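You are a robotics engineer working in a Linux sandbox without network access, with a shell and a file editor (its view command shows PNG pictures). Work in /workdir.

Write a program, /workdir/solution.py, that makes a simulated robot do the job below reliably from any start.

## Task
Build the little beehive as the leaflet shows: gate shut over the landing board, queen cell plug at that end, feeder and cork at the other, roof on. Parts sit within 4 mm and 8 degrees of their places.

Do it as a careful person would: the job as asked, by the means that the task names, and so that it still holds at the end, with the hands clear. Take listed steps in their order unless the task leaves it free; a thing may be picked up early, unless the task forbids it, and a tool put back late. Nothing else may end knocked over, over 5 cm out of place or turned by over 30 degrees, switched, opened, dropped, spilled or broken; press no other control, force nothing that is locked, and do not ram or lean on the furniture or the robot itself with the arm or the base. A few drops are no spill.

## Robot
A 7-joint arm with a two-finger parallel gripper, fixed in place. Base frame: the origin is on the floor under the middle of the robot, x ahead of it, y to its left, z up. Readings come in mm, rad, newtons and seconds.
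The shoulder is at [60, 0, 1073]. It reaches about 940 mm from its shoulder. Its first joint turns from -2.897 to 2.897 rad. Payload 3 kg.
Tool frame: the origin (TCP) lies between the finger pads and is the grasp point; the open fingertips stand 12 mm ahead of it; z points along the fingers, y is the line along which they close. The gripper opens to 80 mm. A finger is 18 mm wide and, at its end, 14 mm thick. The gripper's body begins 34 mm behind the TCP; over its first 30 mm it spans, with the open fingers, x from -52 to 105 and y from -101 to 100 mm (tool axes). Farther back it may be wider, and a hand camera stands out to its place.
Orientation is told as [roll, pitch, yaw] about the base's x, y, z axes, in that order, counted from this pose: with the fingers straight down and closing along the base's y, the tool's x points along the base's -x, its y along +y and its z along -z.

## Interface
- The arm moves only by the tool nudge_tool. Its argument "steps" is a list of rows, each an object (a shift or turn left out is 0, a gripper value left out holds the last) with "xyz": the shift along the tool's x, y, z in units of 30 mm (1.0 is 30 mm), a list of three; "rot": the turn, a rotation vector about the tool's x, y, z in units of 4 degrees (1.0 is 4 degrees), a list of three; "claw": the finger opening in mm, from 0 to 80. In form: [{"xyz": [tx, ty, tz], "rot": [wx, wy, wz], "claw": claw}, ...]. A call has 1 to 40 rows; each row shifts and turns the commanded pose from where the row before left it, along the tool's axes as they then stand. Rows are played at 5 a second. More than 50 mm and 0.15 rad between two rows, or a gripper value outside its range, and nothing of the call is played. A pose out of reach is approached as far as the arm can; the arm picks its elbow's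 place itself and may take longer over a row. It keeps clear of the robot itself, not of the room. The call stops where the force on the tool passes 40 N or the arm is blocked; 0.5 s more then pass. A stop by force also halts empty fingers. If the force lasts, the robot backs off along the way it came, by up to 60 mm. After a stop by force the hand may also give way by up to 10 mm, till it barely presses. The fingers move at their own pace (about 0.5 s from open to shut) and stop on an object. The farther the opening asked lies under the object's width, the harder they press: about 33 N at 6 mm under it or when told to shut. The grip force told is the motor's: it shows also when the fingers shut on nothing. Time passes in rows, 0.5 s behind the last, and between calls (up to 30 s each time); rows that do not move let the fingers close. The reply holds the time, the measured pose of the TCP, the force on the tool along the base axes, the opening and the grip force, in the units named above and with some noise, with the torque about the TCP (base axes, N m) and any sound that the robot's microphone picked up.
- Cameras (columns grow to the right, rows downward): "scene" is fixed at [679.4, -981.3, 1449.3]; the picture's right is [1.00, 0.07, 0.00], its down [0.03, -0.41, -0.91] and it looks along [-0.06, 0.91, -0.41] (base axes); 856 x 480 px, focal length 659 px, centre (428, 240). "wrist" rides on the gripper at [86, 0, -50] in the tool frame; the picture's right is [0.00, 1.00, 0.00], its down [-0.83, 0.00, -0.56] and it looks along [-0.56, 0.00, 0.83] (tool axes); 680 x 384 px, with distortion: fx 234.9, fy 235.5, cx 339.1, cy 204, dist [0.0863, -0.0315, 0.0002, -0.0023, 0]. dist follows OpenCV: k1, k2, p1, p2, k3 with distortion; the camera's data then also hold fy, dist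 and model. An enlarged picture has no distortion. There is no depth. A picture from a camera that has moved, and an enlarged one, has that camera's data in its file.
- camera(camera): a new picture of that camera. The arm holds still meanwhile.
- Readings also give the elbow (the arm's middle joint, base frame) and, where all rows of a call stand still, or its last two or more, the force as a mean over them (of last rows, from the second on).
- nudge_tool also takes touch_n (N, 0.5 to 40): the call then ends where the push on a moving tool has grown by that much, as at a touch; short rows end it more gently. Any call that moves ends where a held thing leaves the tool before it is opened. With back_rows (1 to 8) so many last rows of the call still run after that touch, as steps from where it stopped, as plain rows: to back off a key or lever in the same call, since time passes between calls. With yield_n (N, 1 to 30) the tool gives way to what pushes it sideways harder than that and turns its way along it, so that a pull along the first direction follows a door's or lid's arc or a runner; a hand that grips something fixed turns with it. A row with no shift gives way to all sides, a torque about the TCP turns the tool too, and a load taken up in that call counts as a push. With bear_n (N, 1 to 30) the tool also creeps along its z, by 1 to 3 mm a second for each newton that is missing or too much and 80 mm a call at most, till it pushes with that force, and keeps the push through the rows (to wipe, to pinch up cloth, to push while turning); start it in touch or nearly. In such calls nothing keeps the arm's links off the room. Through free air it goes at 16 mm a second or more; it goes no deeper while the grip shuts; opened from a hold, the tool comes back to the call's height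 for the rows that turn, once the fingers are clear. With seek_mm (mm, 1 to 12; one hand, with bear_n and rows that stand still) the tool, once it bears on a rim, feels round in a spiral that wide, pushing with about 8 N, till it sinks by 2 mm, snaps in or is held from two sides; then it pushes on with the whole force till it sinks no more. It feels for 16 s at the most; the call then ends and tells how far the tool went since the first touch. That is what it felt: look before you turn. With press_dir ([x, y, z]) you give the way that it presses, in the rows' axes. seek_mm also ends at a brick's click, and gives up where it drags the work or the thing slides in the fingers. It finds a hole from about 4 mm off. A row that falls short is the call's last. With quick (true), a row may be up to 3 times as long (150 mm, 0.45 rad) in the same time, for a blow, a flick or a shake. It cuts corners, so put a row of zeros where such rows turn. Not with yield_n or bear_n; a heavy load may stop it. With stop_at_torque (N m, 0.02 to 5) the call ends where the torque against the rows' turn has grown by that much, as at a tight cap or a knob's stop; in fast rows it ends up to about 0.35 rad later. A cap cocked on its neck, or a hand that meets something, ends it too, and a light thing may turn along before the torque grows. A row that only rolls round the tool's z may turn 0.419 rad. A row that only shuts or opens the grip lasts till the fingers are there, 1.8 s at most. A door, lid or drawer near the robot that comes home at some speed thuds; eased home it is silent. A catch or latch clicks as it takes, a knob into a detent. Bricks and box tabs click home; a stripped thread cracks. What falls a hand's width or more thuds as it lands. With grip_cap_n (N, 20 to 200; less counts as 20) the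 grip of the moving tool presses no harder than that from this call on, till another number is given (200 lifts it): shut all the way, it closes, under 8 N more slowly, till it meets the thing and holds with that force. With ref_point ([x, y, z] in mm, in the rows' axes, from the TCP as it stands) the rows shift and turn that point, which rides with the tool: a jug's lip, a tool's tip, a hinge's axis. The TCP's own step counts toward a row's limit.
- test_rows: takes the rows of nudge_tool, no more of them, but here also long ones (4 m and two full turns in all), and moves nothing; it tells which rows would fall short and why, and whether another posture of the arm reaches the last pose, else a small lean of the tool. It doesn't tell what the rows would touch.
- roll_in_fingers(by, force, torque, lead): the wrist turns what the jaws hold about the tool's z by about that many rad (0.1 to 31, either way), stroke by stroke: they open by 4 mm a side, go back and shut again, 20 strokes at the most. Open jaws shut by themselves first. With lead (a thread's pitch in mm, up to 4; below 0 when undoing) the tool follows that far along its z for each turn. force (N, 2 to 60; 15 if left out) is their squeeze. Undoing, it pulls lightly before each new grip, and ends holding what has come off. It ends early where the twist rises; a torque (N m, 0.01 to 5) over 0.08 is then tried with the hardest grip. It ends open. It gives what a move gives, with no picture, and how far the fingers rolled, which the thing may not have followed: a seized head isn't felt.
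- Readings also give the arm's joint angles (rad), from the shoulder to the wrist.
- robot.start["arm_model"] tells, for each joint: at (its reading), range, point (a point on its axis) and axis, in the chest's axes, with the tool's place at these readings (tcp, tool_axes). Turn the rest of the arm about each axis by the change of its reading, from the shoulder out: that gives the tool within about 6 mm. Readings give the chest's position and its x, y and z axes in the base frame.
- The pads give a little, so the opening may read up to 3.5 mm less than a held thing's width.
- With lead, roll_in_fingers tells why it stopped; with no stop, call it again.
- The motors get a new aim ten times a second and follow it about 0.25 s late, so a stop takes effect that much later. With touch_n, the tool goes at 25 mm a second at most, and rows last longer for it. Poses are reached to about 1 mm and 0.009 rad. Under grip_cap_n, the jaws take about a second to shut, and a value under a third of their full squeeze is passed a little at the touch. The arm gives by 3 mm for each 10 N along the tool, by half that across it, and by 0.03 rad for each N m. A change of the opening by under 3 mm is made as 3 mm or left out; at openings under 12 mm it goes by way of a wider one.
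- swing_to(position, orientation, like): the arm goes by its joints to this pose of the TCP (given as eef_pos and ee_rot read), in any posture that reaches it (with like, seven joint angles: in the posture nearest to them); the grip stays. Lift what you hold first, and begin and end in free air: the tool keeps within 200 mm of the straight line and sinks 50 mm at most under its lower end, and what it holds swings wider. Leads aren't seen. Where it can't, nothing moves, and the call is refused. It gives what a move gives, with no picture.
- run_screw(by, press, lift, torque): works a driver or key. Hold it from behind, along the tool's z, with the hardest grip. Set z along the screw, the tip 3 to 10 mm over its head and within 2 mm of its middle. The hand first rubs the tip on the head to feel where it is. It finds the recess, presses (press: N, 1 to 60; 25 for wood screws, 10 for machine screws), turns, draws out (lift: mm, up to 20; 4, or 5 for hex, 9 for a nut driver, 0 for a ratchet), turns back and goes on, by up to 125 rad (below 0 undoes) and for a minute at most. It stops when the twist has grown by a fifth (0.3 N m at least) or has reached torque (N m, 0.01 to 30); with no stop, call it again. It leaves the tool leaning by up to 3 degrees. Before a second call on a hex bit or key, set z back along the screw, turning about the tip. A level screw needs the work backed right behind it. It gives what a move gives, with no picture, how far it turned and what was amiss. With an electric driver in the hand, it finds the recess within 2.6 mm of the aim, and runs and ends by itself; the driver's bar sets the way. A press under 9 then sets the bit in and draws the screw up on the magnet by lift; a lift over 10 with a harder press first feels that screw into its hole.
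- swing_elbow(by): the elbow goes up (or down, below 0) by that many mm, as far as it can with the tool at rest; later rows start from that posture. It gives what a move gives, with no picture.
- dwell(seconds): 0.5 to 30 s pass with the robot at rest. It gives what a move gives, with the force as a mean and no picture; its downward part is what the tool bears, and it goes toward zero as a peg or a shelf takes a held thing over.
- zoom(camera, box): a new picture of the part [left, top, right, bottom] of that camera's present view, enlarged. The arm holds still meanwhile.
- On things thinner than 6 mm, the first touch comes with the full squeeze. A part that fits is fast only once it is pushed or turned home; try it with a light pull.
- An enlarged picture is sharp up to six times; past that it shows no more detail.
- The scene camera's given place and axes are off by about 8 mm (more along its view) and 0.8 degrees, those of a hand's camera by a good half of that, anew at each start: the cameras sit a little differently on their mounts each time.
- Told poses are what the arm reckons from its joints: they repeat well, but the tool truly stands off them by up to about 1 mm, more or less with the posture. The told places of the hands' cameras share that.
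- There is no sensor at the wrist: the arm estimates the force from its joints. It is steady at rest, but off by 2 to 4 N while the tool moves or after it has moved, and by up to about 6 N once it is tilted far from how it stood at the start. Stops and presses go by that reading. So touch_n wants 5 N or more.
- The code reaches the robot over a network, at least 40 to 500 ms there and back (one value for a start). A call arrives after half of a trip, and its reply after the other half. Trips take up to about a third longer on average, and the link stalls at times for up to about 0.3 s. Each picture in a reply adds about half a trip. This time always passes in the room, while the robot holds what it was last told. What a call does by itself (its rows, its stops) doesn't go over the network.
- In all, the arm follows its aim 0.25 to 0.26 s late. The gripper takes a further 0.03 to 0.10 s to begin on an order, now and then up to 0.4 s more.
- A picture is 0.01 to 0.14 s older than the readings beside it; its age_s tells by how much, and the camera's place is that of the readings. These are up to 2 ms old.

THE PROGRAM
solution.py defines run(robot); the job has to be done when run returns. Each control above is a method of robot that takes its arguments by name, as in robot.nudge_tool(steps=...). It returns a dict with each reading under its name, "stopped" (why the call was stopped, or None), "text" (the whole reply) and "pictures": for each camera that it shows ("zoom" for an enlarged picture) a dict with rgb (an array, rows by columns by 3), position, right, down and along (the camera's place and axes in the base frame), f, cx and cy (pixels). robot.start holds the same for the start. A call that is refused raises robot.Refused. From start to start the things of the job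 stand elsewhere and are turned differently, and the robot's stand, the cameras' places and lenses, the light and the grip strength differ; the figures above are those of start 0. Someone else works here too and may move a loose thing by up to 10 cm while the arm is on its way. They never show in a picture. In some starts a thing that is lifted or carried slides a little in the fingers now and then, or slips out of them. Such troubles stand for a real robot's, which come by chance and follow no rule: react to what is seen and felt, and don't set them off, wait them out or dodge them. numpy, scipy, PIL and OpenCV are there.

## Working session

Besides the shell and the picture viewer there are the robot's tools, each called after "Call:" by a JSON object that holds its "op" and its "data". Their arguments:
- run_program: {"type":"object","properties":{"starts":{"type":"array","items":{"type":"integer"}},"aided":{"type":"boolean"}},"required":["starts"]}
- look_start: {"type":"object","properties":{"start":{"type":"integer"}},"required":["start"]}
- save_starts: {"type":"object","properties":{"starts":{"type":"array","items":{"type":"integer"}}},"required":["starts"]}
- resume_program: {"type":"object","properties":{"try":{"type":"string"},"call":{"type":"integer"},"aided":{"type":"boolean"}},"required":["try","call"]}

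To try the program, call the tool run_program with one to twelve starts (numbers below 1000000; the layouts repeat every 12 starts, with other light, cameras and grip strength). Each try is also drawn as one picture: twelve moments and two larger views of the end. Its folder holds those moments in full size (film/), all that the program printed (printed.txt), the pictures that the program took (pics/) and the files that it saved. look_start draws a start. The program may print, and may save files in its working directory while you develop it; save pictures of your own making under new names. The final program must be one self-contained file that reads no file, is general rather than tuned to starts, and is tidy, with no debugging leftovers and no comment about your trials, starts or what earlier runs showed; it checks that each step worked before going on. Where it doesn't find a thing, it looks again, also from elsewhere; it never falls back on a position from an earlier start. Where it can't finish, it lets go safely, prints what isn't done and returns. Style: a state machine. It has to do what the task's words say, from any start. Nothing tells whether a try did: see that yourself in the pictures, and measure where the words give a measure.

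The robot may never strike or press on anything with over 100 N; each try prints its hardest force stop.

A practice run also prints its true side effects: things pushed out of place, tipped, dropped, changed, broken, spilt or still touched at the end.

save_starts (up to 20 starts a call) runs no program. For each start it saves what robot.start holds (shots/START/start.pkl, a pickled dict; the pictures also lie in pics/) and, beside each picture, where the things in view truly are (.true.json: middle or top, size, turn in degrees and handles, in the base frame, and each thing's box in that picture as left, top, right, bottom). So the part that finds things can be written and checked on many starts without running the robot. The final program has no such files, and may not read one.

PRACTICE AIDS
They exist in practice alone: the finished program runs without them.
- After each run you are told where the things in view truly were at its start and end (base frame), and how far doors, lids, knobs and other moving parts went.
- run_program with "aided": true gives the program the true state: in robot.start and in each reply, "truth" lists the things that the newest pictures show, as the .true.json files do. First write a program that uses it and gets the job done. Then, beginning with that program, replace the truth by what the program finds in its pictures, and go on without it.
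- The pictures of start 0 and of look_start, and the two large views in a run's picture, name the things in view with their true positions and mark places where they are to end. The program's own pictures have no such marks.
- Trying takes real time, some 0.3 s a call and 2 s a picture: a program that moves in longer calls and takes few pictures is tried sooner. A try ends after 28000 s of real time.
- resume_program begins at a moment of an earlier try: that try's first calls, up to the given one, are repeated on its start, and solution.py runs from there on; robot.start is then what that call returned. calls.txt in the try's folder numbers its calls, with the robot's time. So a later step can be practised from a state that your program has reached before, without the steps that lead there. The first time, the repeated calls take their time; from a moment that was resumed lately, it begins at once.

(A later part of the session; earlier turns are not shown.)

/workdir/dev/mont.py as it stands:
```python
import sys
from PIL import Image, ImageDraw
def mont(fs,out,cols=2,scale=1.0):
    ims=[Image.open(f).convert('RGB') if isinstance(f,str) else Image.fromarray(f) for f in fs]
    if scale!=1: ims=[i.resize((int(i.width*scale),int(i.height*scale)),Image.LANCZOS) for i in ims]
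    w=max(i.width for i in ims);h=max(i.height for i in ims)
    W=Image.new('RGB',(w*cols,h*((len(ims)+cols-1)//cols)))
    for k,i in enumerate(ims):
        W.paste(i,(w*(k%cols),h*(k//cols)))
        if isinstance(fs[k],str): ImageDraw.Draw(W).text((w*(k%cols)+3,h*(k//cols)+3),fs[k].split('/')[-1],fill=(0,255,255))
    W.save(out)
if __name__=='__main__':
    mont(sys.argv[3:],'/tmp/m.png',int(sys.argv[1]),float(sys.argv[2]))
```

View /workdir/runs/049_start203/film.png

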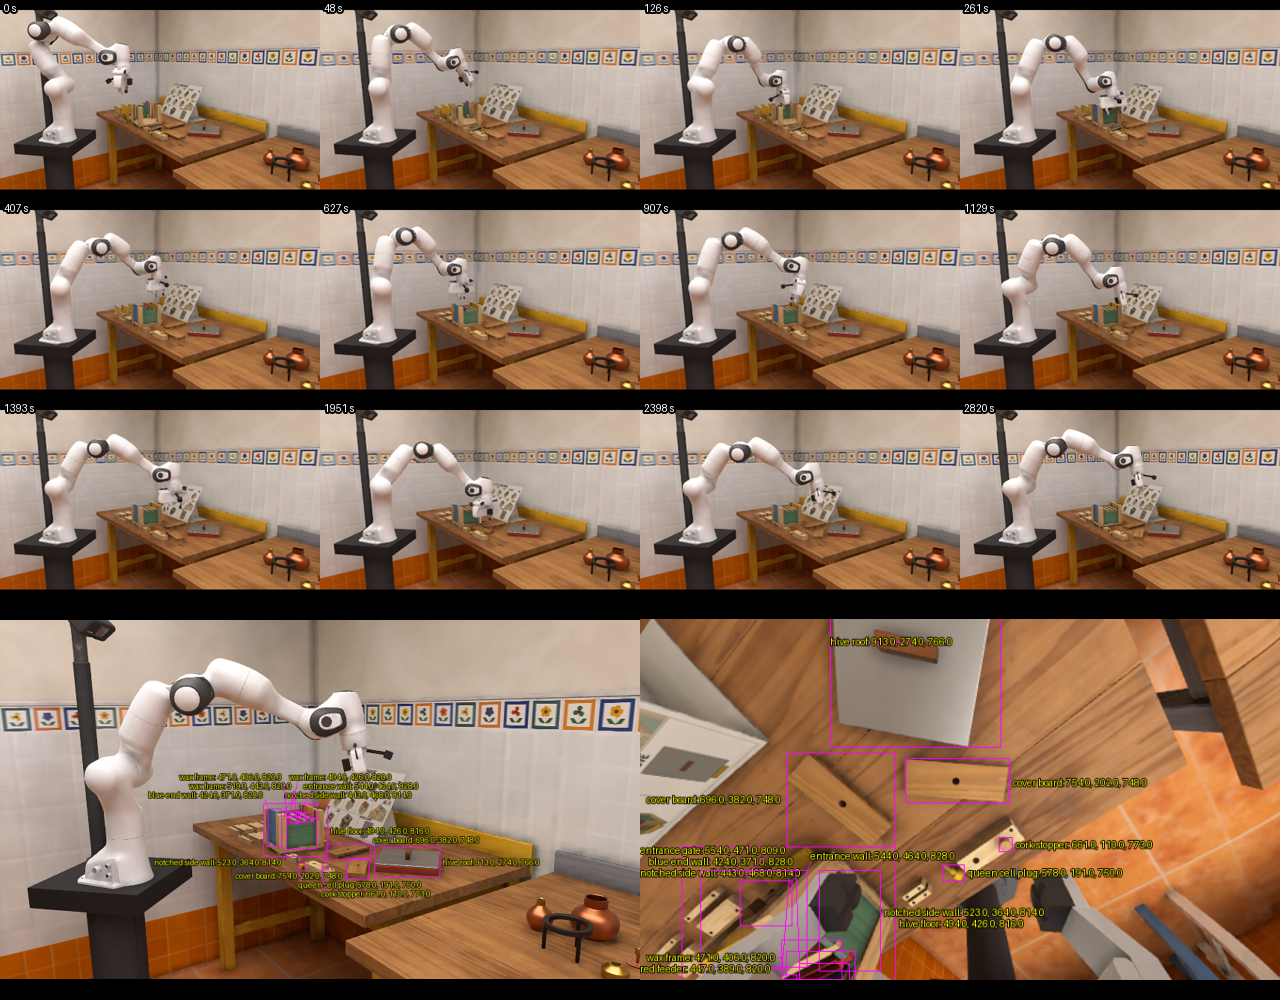

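```bash
cd /workdir; sed -n 165,520p src/70_plan.py
```

```text
POST_HOLDS = [hold for a in SIGNS for b in SIGNS for hold in pinches((74 * a, 74.2 * b, POST_TOP - 4), 30, 44)]
GATE_SHELVES = [("cover", (0, 0, 16), (80, 100)), *[("roof", (0, 54 * a, 28), (65, 90, 115)) for a in SIGNS],
                *[("roof", (64 * a, 0, 28), (0,)) for a in SIGNS]]
PLATE_SHELVES = [("wall rack", (0, y, 18), range(0, 180, 30)) for y in (35, 105, 180)]
PRESS_SPOTS = [(0, 0, 0)] + [(31 * a, 0, 21 * b) for a in SIGNS for b in SIGNS]
SYMMETRY = {"entrance": (0,), "gate": (0,), "plug": ALL_ROUND, "cork": ALL_ROUND}


@dataclasses.dataclass(eq=False)
class Berth:
    """Where a part is let go: a pose on its anchor, or in the room if there is none.

    The part is lined up by sight at each of the stops, which are heights over that pose, to within the
    tolerance.  It then goes down until it rests, or is let go there in the air if it is to drop.
    Above the last stop it may come in at a slant along its y axis.  Where it catches, it is tried
    again at the offsets of the search.  Once it is let go, it settles by the sway.
    """
    anchor: Body
    place: np.ndarray
    stops: tuple
    tolerance: tuple = (0.45, 0.45)
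    drop: bool = False
    opening: float = 10.0
    room: float = 1.5
    force: float = 6.0
    seated: float = 4.5
    slant: float = 0.0
    search: tuple = ()
    sway: np.ndarray = dataclasses.field(default_factory=shift)
    price: float = 0.0

    @property
    def pose(self):
        return self.anchor.pose @ self.place if self.anchor else self.place

    def over(self, height):
        return raised(self.pose, height) @ shift(y=self.slant * max(0, height - self.stops[-1]))

    def turns(self, yaws):
        return [dataclasses.replace(self, place=self.place @ turn("z", yaw), slant=self.slant * np.cos(np.radians(yaw)))
                for yaw in yaws]


def standoff(tool, distance=70):
    """A pose on the hand's way down to the tool pose."""
    return shift(*distance * unit(UP - tool[:3, 2])) @ tool


def draggable(body):
    """Whether the body lies so that fingertips pressed on its top can draw it over the table."""
    if body.kind in ("roof", "cover"):
        return abs(body.pose[2, 2]) > 0.9
    return body.kind in HOLDS and abs(body.pose[2, 1]) > 0.9


class Planner:
    """Chooses grips that suit both where a part is and where it is to go."""

    def __init__(self, scene):
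        self.scene, self.arm = scene, scene.arm
        self.uneven, self.mishaps = [], collections.Counter()

    def strain(self, tool):
        """How awkward the pose is for the arm; infinite if it is out of reach."""
        if tool[2, 2] > -0.4:
            return np.inf
        spare, cramp, roll = self.arm.leeway(tool)
        if spare < 4 or cramp < 0 or roll < 4:
            return np.inf
        return 12 / spare + 15 / (cramp + 4) + 15 / roll + (angle_between(tool[:3, 2], -UP) / 45) ** 2

    def pick_cost(self, part, pose, hold):
        tool = pose @ hold.approach
        cost = self.strain(tool) + hold.cost + 2 * self.mishaps[hold]
        if cost == np.inf or self.strain(standoff(tool)) == np.inf:
            return np.inf
        hand = hand_shape(round(hold.opening))
        if apply(tool, hand.points)[:, 2].min() < self.scene.table + 0.8:
            return np.inf
        room = 25
        for distance in (0, 15, 40, 70):
            room = self.scene.room_for(hand, standoff(tool, distance), [part], room)
            if room < 2 or separation(hand, standoff(tool, distance), part.shape, pose, 2) < 1:
                return np.inf
        return cost + 8 / room if self.scene.room_for_forearm(tool, [part]) > 5 else np.inf

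    def place_cost(self, part, berth, hold):
        tool = berth.pose @ hold.pose
        cost = self.strain(tool) + self.strain(raised(tool, berth.stops[0]))
        if cost == np.inf:
            return np.inf
        hand = hand_shape(round(hold.width + berth.opening))
        if apply(tool, hand.points)[:, 2].min() < self.scene.table + 0.8:
            return np.inf
        room = self.scene.room_for(hand, tool, [part])
        if room < berth.room or self.scene.room_for_forearm(tool, [part]) < 5:
            return np.inf
        return cost + 8 / max(room, 3) + berth.price

    def playable(self, pick, place):
        """Whether the robot itself agrees that it can make the moves."""
        way = [self.arm.aim]
        for tool in (pick, place):
            high = self.arm.within_reach(raised(tool, 120), 6)
            way += self.arm.arc(way[-1], high) + [tool, high]
        return self.arm.can_follow(way[1:])

    def even(self, place):
        """Whether no part has failed to come to rest near the place."""
        return all(apart(place, spot)[0] > 90 for spot in self.uneven)

    def stages(self, part):
        """Free places where the part can be set down to be gripped anew: in a slot, on a flat thing or on the table."""
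        scene, pose = self.scene, self.arm.aim @ part.pose if part.held else part.pose
        if part.kind == "gate" and pose[2, 1] < -0.5:
            for slot in filter(self.even, itertools.chain(*map(gate_slots, scene.every("wall rack")))):
                place = slot @ shift(y=-2.8) @ laid("gate", "x", -17)
                yield Berth(None, place, (30,), (3, 2), force=5, seated=9, sway=inv(place) @ slot @ GATE_IN_SLOT,
                            search=tuple(shift(y=y) for y in (4, -4, 8, -8)))
        stances, shelves = [STANCES[part.kind]], GATE_SHELVES if part.kind == "gate" else []
        if part.kind in ON_END and pose[2, 2] < 0.9:
            shelves = PLATE_SHELVES
            stances += [laid(part.kind, "y", ON_END[part.kind] * side) for side in SIGNS]
        foot_up = part.kind == "gate" and (pose[2, 1] < -0.5 or pose[2, 1] > 0.5 and pose[2, 2] < 0.1)
        if foot_up or part.kind in ON_END and abs(pose[2, 1]) > 0.5:
            stances += [laid(part.kind, "x", 90 * np.sign(pose[2, 1]))]
        if part.kind == "cover" and pose[2, 2] < -0.5:
            stances += [laid("cover", "x", 180)]
        stances = [shift(*-apply(stance, part.shape.middle)[:2]) @ stance for stance in stances]
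        places = [body.pose @ shift(*spot) @ turn("z", yaw + 180 * half) for kind, spot, yaws in shelves
                  for body in scene.every(kind) for yaw in yaws for half in (0, 1)]
        places += [shift(*spot) @ turn("z", yaw) for spot in scene.free_spots(pose[:3, 3], 26, 52) for yaw in ALL_ROUND]
        for place, stance in itertools.product(places, stances):
            usable = self.even(place) and self.arm.polar(place)[1] < 790
            if usable and scene.room_for(part.shape, raised(place @ stance, 10), [part], 9) > 7:
                on_knob = part.kind == "gate" and stance[2, 1] > 0.999
                yield Berth(None, place @ stance, (25,), tolerance=(1.5, 1.5), opening=14, room=1.2, force=5,
                            sway=GATE_OFF_KNOB if on_knob else shift())

    def direct(self, part, picks, berths):
        """The ways from the picks straight to the berths, the best first."""
        ways = [(cost + self.place_cost(part, berth, hold), hold, berth) for hold, cost in picks for berth in berths]
        return sorted((way for way in ways if way[0] < np.inf), key=lambda way: way[0])

    def staged(self, part, picks, berths, depth=3):
        """The ways from the picks to stages from where the berths, or else such stages, can be served."""
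        onward = {}
        steady = [(hold, 0) for hold in HOLDS[part.kind] if hold.approach is hold.pose]
        for cost, hold, _ in self.direct(part, steady, berths):
            onward.setdefault(hold, cost)
        ways, useful = [], {}
        for stage in self.stages(part) if picks else ():
            costs = [cost + self.pick_cost(part, stage.pose @ stage.sway, hold) for hold, cost in onward.items()]
            stage.price = min(costs, default=np.inf)
            if stage.price < np.inf:
                useful.setdefault(tuple(stage.pose[2, :3].round(1)), []).append(stage)
                ways += self.direct(part, picks[:12], [stage])[:1]
            if len(ways) >= 12:
                break
        if useful and not ways and depth > 1:
            best = [stage for alike in useful.values() for stage in sorted(alike, key=lambda stage: stage.price)[:12]]
            return self.staged(part, picks, best, depth - 1)
        return sorted(ways, key=lambda way: way[0])

    def picks(self, part, holds):
        """The holds by which the part can be taken as it lies, each with its cost, the best first."""
        picks = [(hold, self.pick_cost(part, part.pose, hold)) for hold in holds]
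        return sorted((pick for pick in picks if pick[1] < np.inf), key=lambda pick: pick[1])

    def first_playable(self, part, ways):
        return next(((hold, berth) for _, hold, berth in ways[:6]
                     if self.playable(part.pose @ hold.approach, berth.pose @ hold.pose)), None)

    def route(self, part, berths):
        """The grip and the berth or stage for the part's next move, or None."""
        picks = self.picks(part, HOLDS[part.kind])
        steady = [(hold, cost) for hold, cost in picks if hold.approach is hold.pose]
        way = self.first_playable(part, self.direct(part, steady, berths))
        if way or not picks or part.kind == "roof":
            return way
        return self.first_playable(part, self.staged(part, picks, berths))

    def rescue(self, part):
        """Any grip that lifts an awkwardly lying part out, and bare table to drop it on in a handier way; or None."""
        scene, usual, choices = self.scene, STANCES[part.kind], []
        picks = self.picks(part, odd_holds(part, scene.table))
        for (hold, cost), lean in itertools.product(picks, (0, -25, 25, -45, 45)):
            tilted = turn("y", lean) @ DOWN @ inv(hold.pose)
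            amiss = np.linalg.norm((tilted - usual)[2, 2 if part.kind in PEGS else 0:3])
            foot = apply(tilted, part.shape.points)[:, 2].min()
            fall = max(0, foot + 2 - apply(turn("y", lean) @ DOWN, hand_shape(80).points)[:, 2].min())
            if fall < 15:
                tilted = shift(*-apply(tilted, part.shape.middle)[:2], fall - foot) @ tilted
                choices.append((cost + 12 * amiss + abs(lean) / 30 + fall / 5, hold, tilted))
        spots = [spot for spot in scene.free_spots(scene.middle, 30, 120)
                 if 500 < np.hypot(*(spot - self.arm.shoulder)[:2]) < 750
                 and np.linalg.norm((spot - part.middle)[:2]) > 50]
        for cost, hold, tilted in sorted(choices, key=lambda choice: choice[0])[:40]:
            places = [shift(*spot) @ turn("z", yaw) @ tilted for spot in spots[:8] for yaw in ALL_ROUND]
            rooms = [scene.room_for(part.shape, place, [part], 40) for place in places]
            berths = [Berth(None, place, (30,), (3, 3), drop=True, force=5, seated=20, price=-room / 4)
                      for place, room in zip(places, rooms) if room > 8 and self.even(place)]
            way = self.first_playable(part, self.direct(part, [(hold, cost)], berths)[:2])
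            if way:
                return way
        return None

    def way_out(self, tool):
        """The level shift, mostly none, that takes the gripped part out from under things before it is lifted."""
        def room(offset):
            steps = [offset / 2 + 2 * UP] + [offset + height * UP for height in (2, 8, 16, 25, 35)]
            return min(self.scene.room_for(shape, pose, limit=0) for step in steps
                       for shape, pose in self.scene.carried(shift(*step) @ tool))

        offsets = [np.zeros(3)] + [length * turn("z", yaw)[:3, 0] for length in (15, 30) for yaw in range(0, 360, 30)]
        if room(offsets[0]) > -2.5:
            return offsets[0]
        return max(offsets, key=lambda offset: room(offset) - np.linalg.norm(offset) / 15)

    def refuge(self, part, width, home):
        """Where the held part can be set down as it is now gripped: where it came from or on a stage; else None."""
        hold = Hold(inv(part.pose), width, width)
        return next((berth for berth in itertools.chain([home], self.stages(part))
                     if self.even(berth.pose) and self.place_cost(part, berth, hold) < np.inf), None)

    def room_to_slide(self, part, offset):
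        """The room round the part if it is shifted so; none if that is away from the robot or off the kit's area."""
        scene, middle = self.scene, part.middle + offset
        farthest = max(np.hypot(*(part.middle - self.arm.shoulder)[:2]) + 6, 760)
        if np.hypot(*(middle - self.arm.shoulder)[:2]) > farthest:
            return -np.inf
        if scene.depth_in_kit(middle) < min(scene.depth_in_kit(part.middle) - 1, 55 if part.kind == "hive" else -30):
            return -np.inf
        return scene.room_for(part.shape, shift(*offset) @ part.pose, [part, *part.riders], 8)

    def slides(self, part, berths, step=10.0):
        """First strokes of free ways over the table to where the part can be gripped, the best first; a peg rolls."""
        axes, holds = step * levelled(part.pose)[:3, :2], HOLDS[part.kind]
        room = functools.lru_cache(None)(lambda cell: self.room_to_slide(part, axes @ cell))
        if part.kind in ("roof", "cover") and part.pose[2, 2] > 0:
            holds = {hold for _, hold, _ in self.direct(part, [(hold, 0) for hold in holds], berths)}

        def first_stroke(path):
            least = min(map(room, path)) - 1
            return axes @ next(cell for cell in path[::-1] if cell == path[1] or all(
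                room(tuple(spot)) > least for spot in np.linspace((0, 0), cell, 12)))

        queue, seen, found = [(0.0, [(0, 0)])], set(), []
        while queue and queue[0][0] < min([450] + [25 * total for total, _ in found]):
            length, path = heapq.heappop(queue)
            if path[-1] in seen:
                continue
            seen.add(path[-1])
            cost = min([self.pick_cost(part, shift(*axes @ path[-1]) @ part.pose, hold) for hold in holds] + [np.inf])
            if cost < np.inf and length:
                found.append((cost + length / 25, path))
            for move in itertools.product((-1, 0, 1), (0,) if part.kind in PEGS else (-1, 0, 1)):
                cell = path[-1][0] + move[0], path[-1][1] + move[1]
                if cell not in seen and room(cell) > min(room((0, 0)), 0) - 1:
                    heapq.heappush(queue, (length + step * np.hypot(*move) + 3 * (8 - room(cell)), path + [cell]))
        return [first_stroke(path) for _, path in sorted(found)[:6]]

    def dragging(self, part, stroke, off_middle):
        """The part, where the shut fingertips are to press on its top and how far to draw it from there; or None."""
        upward = part.shape.normals @ part.pose[2, :3]
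        upward = upward > upward.max() - 0.05
        levels = np.round((part.shape.skin * part.shape.normals).sum(1), 1)
        level = max(set(levels[upward]), key=lambda value: (levels[upward] == value).sum() + value)
        spots = apply(part.pose, part.shape.skin[upward & (levels == level)])
        middle = spots.mean(0) + part.pose[:3, :3] @ off_middle
        inward = unit((self.arm.shoulder - part.middle) * (1, 1, 0))
        if part.kind in PEGS:
            middle = apply(part.pose, 7 * UP) + 10 * UP - 6 * unit(stroke)
        spans = ((spots - middle) @ inward).max(), ((spots - middle) @ unit(stroke)).max()
        leans = [(lean, 0) for lean in range(0, 50, 5)] + list(itertools.product((8, 15, 28), range(30, 360, 30)))
        corners = np.array([(9 * a, 14.4 * b, FINGERTIP) for a in SIGNS for b in SIGNS])
        options = []
        for ahead in spans[0] - np.array([50, 30, 18, 8, 2]) if part.kind == "roof" else (0,):
            point = middle + ahead * inward
            way = unit(stroke) * min(np.linalg.norm(stroke) * 1.15, max(16 if ahead else 32, 1.6 * (spans[1] - ahead)))
            for (lean, side), roll in itertools.product(leans, range(-90, 181, 15)):
                tool = turn("z", heading(-inward) + side) @ turn("y", -lean) @ turn("z", roll - side) @ DOWN
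                tips = apply(tool, corners)
                edge = tips[tips[:, 2] < (np.sort(tips[:, 2])[1] + 0.1 if part.kind in PEGS else tips[:, 2].min() + 1)]
                if part.kind in PEGS and np.ptp(edge @ unit(stroke)) < 20:
                    continue
                tool = shift(*point - (*edge.mean(0)[:2], edge[:, 2].min())) @ tool
                strain = max(self.strain(tool), self.strain(shift(*way) @ tool), self.strain(standoff(tool, 40)))
                cost = strain + abs(roll) / 400 + lean / 15 + ahead / 40 + 30 / np.linalg.norm(way)
                options.append((cost, tool, way))
        for cost, tool, way in sorted(options, key=lambda option: option[0]):
            if cost == np.inf:
                break
            poses = tool, shift(*way) @ tool, standoff(tool, 40)
            clear = part.kind in PEGS or separation(hand_shape(0), raised(tool, 10), part.shape, part.pose, 6) > 5
            if clear and all(self.scene.room_for(hand_shape(0), pose, [part], 5) > 4 for pose in poses):
                return part, tool, way
        return None

    def pulls(self, part, berths):
        """Yields bodies to drag, each with a stroke: the part, to move or topple it, then neighbours in the way."""
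        scene = self.scene
        if draggable(part):
            yield from ((part, stroke) for stroke in self.slides(part, berths))
        elif part.kind == "gate" and abs(part.pose[2, 0]) > 0.4:
            strokes = [30 * side * unit(part.pose[:3, 1] * (1, 1, 0)) for side in (-1, 1)]
            yield from ((part, stroke)
                        for stroke in strokes if min(self.room_to_slide(part, stroke * k) for k in (0.4, 0.8)) > 0)
        neighbours = [body for body in scene.besides(part, *scene.one("hive").riders)
                      if draggable(body) and separation(part.shape, part.pose, body.shape, body.pose, 60) < 60]
        for body in sorted(neighbours, key=lambda body: -body.shape.radius):
            scene.bodies.remove(body)
            helps = self.route(part, berths) or (draggable(part) and self.slides(part, berths))
            scene.bodies.append(body)
            if not helps:
                continue
            strokes = [length * turn("z", yaw)[:3, 0] for length in (55, 30) for yaw in range(0, 360, 20)]
            least = min(self.room_to_slide(body, np.zeros(3)), 3) - 1
            gains = [(separation(part.shape, part.pose, body.shape, shift(*stroke) @ body.pose, 120), k)
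                     for k, stroke in enumerate(strokes)
                     if all(self.room_to_slide(body, stroke * share) > least for share in (0.25, 0.5, 0.75, 1))]
            now = separation(part.shape, part.pose, body.shape, body.pose, 120)
            yield from ((body, strokes[k]) for gap, k in sorted(gains, reverse=True)[:4] if gap > now + 8)

    def pull(self, part, berths):
        """The first of those drags that the hand can make, or None."""
        drags = (self.dragging(body, stroke, spot) for body, stroke in self.pulls(part, berths)
                 for spot in (PRESS_SPOTS if body.kind in ("frame", "feeder") else PRESS_SPOTS[:1]))
        return next(filter(None, drags), None)

    def servable(self, part, berths):
        """Whether the hand, with a usual grip on the part, can get to one of the berths."""
        return any(self.place_cost(part, berth, hold) < np.inf for hold in HOLDS[part.kind] if hold.cost < 4
                   for berth in berths)

    def haul(self, suits):
        """A grip on a post of the hive and the shortest free stroke after which the hive stands as suits; or None."""
        hive = self.scene.one("hive")
        start, least = hive.pose, min(self.room_to_slide(hive, np.zeros(3)), 3) - 1
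        best_place = self.arm.from_polar([self.scene.bearing, 600, self.scene.table, 0, 0, 0])[:3, 3]

        def suits_after(stroke):
            hive.put(shift(*stroke) @ start)
            verdict = suits()
            hive.put(start)
            return verdict

        for length in (25, 35, 45, 60, 80, 100):
            strokes = [length * turn("z", yaw)[:3, 0] for yaw in range(0, 360, 15)]
            for stroke in sorted(strokes, key=lambda stroke: np.linalg.norm(start[:3, 3] + stroke - best_place)):
                if all(self.room_to_slide(hive, stroke * share) > least for share in (0.25, 0.5, 0.75, 1)):
                    if suits_after(stroke) and suits_after(stroke - 12 * unit(stroke)):
                        for hold, _ in self.picks(hive, POST_HOLDS):
                            if self.strain(shift(*stroke) @ start @ hold.pose) < np.inf:
                                return hold, stroke
        return None
```

```bash
cd /workdir; cat dev/sim.py; cat dev/dry.py; cat dev/devtail.py; tail -1 solution.py | cut -c1-200; grep -n "^DEV" solution.py
```

```text
# dev: offline planner harness:  exec(open('dev/sim.py').read()); b=offline('runs/x/ck150.pkl')
import sys,glob,os,pickle,time; sys.path.insert(0,'/workdir/dev')
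from mont import mont
os.chdir('/tmp')
for _f in sorted(glob.glob('/workdir/src/*.py'))+['/workdir/dev/devtail.py']: exec(compile(open(_f).read(),_f,'exec'))
DEV={}
def log(*a): print(*a)
class Fake:
    class Refused(Exception): pass
    def __init__(s):
        s.start=pickle.load(open('/workdir/shots/0/start.pkl','rb'))
    def dwell(s,**k): return {k:v for k,v in s.start.items() if k not in('pictures',)}
    def test_rows(s,**k): return {}
def offline(path): return restore(Fake(),os.path.join('/workdir',path))
def why(b,part,berths):
    P=b.planner
    for h in HOLDS[part.kind]:
        tool=part.pose@h.approach;hand=hand_shape(round(h.opening))
        print(six(h.approach).round(),'pick %.1f'%P.pick_cost(part,part.pose,h),'strain %.1f'%P.strain(tool),'low %.1f'%(apply(tool,hand.points)[:,2].min()-b.scene.table),'room %.1f'%b.scene.room_for(hand,tool,[part]),
          'self %.1f'%min(separation(hand,standoff(tool,d),part.shape,part.pose,9) for d in (0,15,40)),'place',np.round([P.place_cost(part,x,h) for x in berths[:4]],1),b.arm.polar(tool).round(1))
def topview(b,extra=(),k=0.9,size=(760,900)):
    R=turn('z',-heading(b.hive.middle-b.arm.shoulder));im=np.full((size[0],size[1],3),255,'u1')
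    def px(p): q=apply(R,np.atleast_2d(p)-b.arm.shoulder);return np.c_[size[1]/2-q[:,1]*k,size[0]-(q[:,0]-280)*k].astype(np.int32)
    for shape,pose,col,name in [(x.shape,x.pose,(0,0,0) if x.kind!='rack' else (180,180,180),x.kind) for x in b.scene.bodies]+list(extra):
        for so in shape.solids:
            c=apply(pose,[(x,y,z) for x,y in so.outline for z in(so.bottom,so.top)]);cv2.polylines(im,[cv2.convexHull(px(c))],True,col,1)
    cv2.polylines(im,[px(np.c_[b.scene.ground[:,0],np.zeros(len(b.scene.ground))])],True,(0,200,0),1)
    return im
exec(open('/workdir/dev/sim.py').read())
b=offline(sys.argv[1])
for st in STEPS:
    if st.name in b.built: continue
    loose=[x for x in b.scene.every(st.kind) if x not in b.built.values()]
    if not loose: print(st.name,'MISSING');break
    b.step=st;b.part=min(loose,key=b.effort)
    for it in range(8):
        B=b.berths();t0=time.time();r=b.planner.route(b.part,B)
        if not r:
            d=b.planner.pull(b.part,B)
            if not d: print(st.name,'NO DRAG',b.part.middle);break
            print(st.name,'%.1fs drag'%(time.time()-t0),d[0].kind,d[2].round(),b.arm.polar(d[1]).round(1));d[0].pose=shift(*d[2]*.8)@d[0].pose;continue
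        h,be=r;t=be.pose@h.pose
        if st.kind not in('side','blue','entrance','frame') or h.cost: print(st.name,'%.1fs'%(time.time()-t0),be.anchor and be.anchor.kind,'hold',HOLDS[st.kind].index(h),'cost %.1f %.1f'%(b.planner.pick_cost(b.part,b.part.pose,h),b.planner.place_cost(b.part,be,h)),b.arm.polar(b.part.pose@h.approach).round(1)[[1,3,4,5]],b.arm.polar(t).round(1)[[1,3,4,5]])
        if st.kind in('gate','plug','cork'):
            sc=b.scene;tool=raised(b.part.pose@h.pose,35);b.part.pose=inv(h.pose);b.part.held=True;b.arm.gap=h.width;t0=time.time()
            goal=b.arm.within_reach(sc.lifted(be.over(be.stops[0])@h.pose,CRUISE-6),4) if be.anchor else be.over(be.stops[0])@h.pose
            way=sc.way_to(goal,tool);ps=[tool]+divide(tool,way,20)
            print('   way %.1fs'%(time.time()-t0),' '.join('%d/%d'%(sc.depth_in_kit(apply(p@b.part.pose,b.part.shape.middle)),sc.lowest(p)) for p in ps[::3]+ps[-1:]));b.part.held=False;b.arm.gap=80
        b.part.pose=be.pose@be.sway
        if be.anchor and be.anchor.kind!='stand': break
    a,p=b.seat(st);b.part.pose=a.pose@p;b.built[st.name]=b.part;b.hive.riders.append(b.part)
# ---- dev instrumentation
import pickle as _pk, time as _time, os as _os
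from PIL import Image as _Im
_LOG=open('log.txt','w');_T0=_time.time();_N=[0];FORCE=[0]
np.set_printoptions(precision=2,suppress=True,linewidth=200)
def log(*a):
    print('[%d %ds]'%(_N[0],_time.time()-_T0),*a,file=_LOG,flush=True)
class _Spy:
    def __init__(s,r): s.r=r;s.start=r.start;s.Refused=r.Refused;s.truth=r.start.get('truth')
    def __getattr__(s,n):
        f=getattr(s.r,n)
        def g(**k):
            _N[0]+=1;rep=f(**k)
            if 'ft_force' in rep: FORCE[0]=np.array(rep['ft_force'])
            if rep.get('truth'): s.truth=rep['truth']
            if rep.get('stopped'): log('  stop:',rep['stopped'],np.round(rep['ft_force'],1))
            if n=='nudge_tool' and ('short' in rep['text'] or DEV.get('verbose')): log('  text:',rep['text'][:300].replace(chr(10),' | '))
            return rep
        return g
def six(T):
    u=untwist(T);return np.r_[u[:3],np.degrees(u[3:])]
def overlay(view,bodies,name,k=2):
    im=cv2.resize(np.clip(view.image,0,255).astype('u1'),None,fx=k,fy=k,interpolation=cv2.INTER_CUBIC)
    for b in bodies:
        if b.kind in('rack',): continue
        for u in Outline(b,view,bodies).spots(): cv2.circle(im,(int((u[0]+.5)*k),int((u[1]+.5)*k)),1,(255,0,255) if b.held else (0,255,255),-1)
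    _Im.fromarray(im).save('v%03d_%s.jpg'%(_N[0],name),quality=88)
def checkpoint(b):
    sc=b.scene;c=sc.camera;ix=sc.bodies.index
    _pk.dump(dict(bodies=[(x.kind,x.pose,[ix(r) for r in x.riders]) for x in sc.bodies],built={k:ix(v) for k,v in b.built.items()},table=sc.table,bearing=sc.bearing,outposts=sc.outposts,ground=sc.ground,
        error=c.error,seat=c.seat,tone=c.table_tone,lens={k:(v if k!='rgb' else np.zeros(v.shape,'u1')) for k,v in c.lens.items()},shoulder=b.arm.shoulder),open('ck%d.pkl'%(_N[0]+_BASE[0]),'wb'))
    log('CHECKPOINT',_N[0]+_BASE[0],len(b.built),'table %.1f'%sc.table)
_BASE=[0]
def restore(robot,path):
    d=_pk.load(open(path,'rb'));_BASE[0]=int(path.split('ck')[-1][:-4])
    rep=robot.dwell(seconds=.5);st=dict(robot.start);st.update(rep)
    st['pictures']=dict(wrist=d['lens'],scene=dict(position=[0,0,2000.],along=[.1,0,-1.]));st['arm_model']=dict(point=[d['shoulder']-st['chest position']]);robot.start=st
    b=Builder(robot);sc=b.scene;c=sc.camera
    sc.bodies=[Body(k if k!='rack' else 'cork',p if k!='rack' else shift(z=-999)) for k,p,_ in d['bodies']]
    for x,(_,_,r) in zip(sc.bodies,d['bodies']): x.riders=[sc.bodies[i] for i in r]
    b.built={k:sc.bodies[i] for k,i in d['built'].items()};sc.table=d['table'];sc.bearing=d['bearing'];sc.outposts=d['outposts'];sc.ground=d.get('ground',cv2.convexHull(np.float32(sc.outposts)))
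    sc.bodies=[x for x in sc.bodies if x.pose[2,3]>0]
    c.error,c.seat,c.table_tone=d['error'],d['seat'],d['tone'];c.seats=[0]*20
    return b
def run(robot):
    robot=_Spy(robot)
    global MOST_SETBACKS
    MOST_SETBACKS=DEV.get('setbacks',MOST_SETBACKS)
    if DEV.get('steps'): del STEPS[DEV['steps']:]
    if DEV.get('ck'): b=restore(robot,DEV['ck']);b.survey=b.choose;b.run()
    else: Builder(robot).run()
Builder.berths=berths
2739:DEV=dict(steps=11,ck='/workdir/runs/047_start203/ck431.pkl')
```

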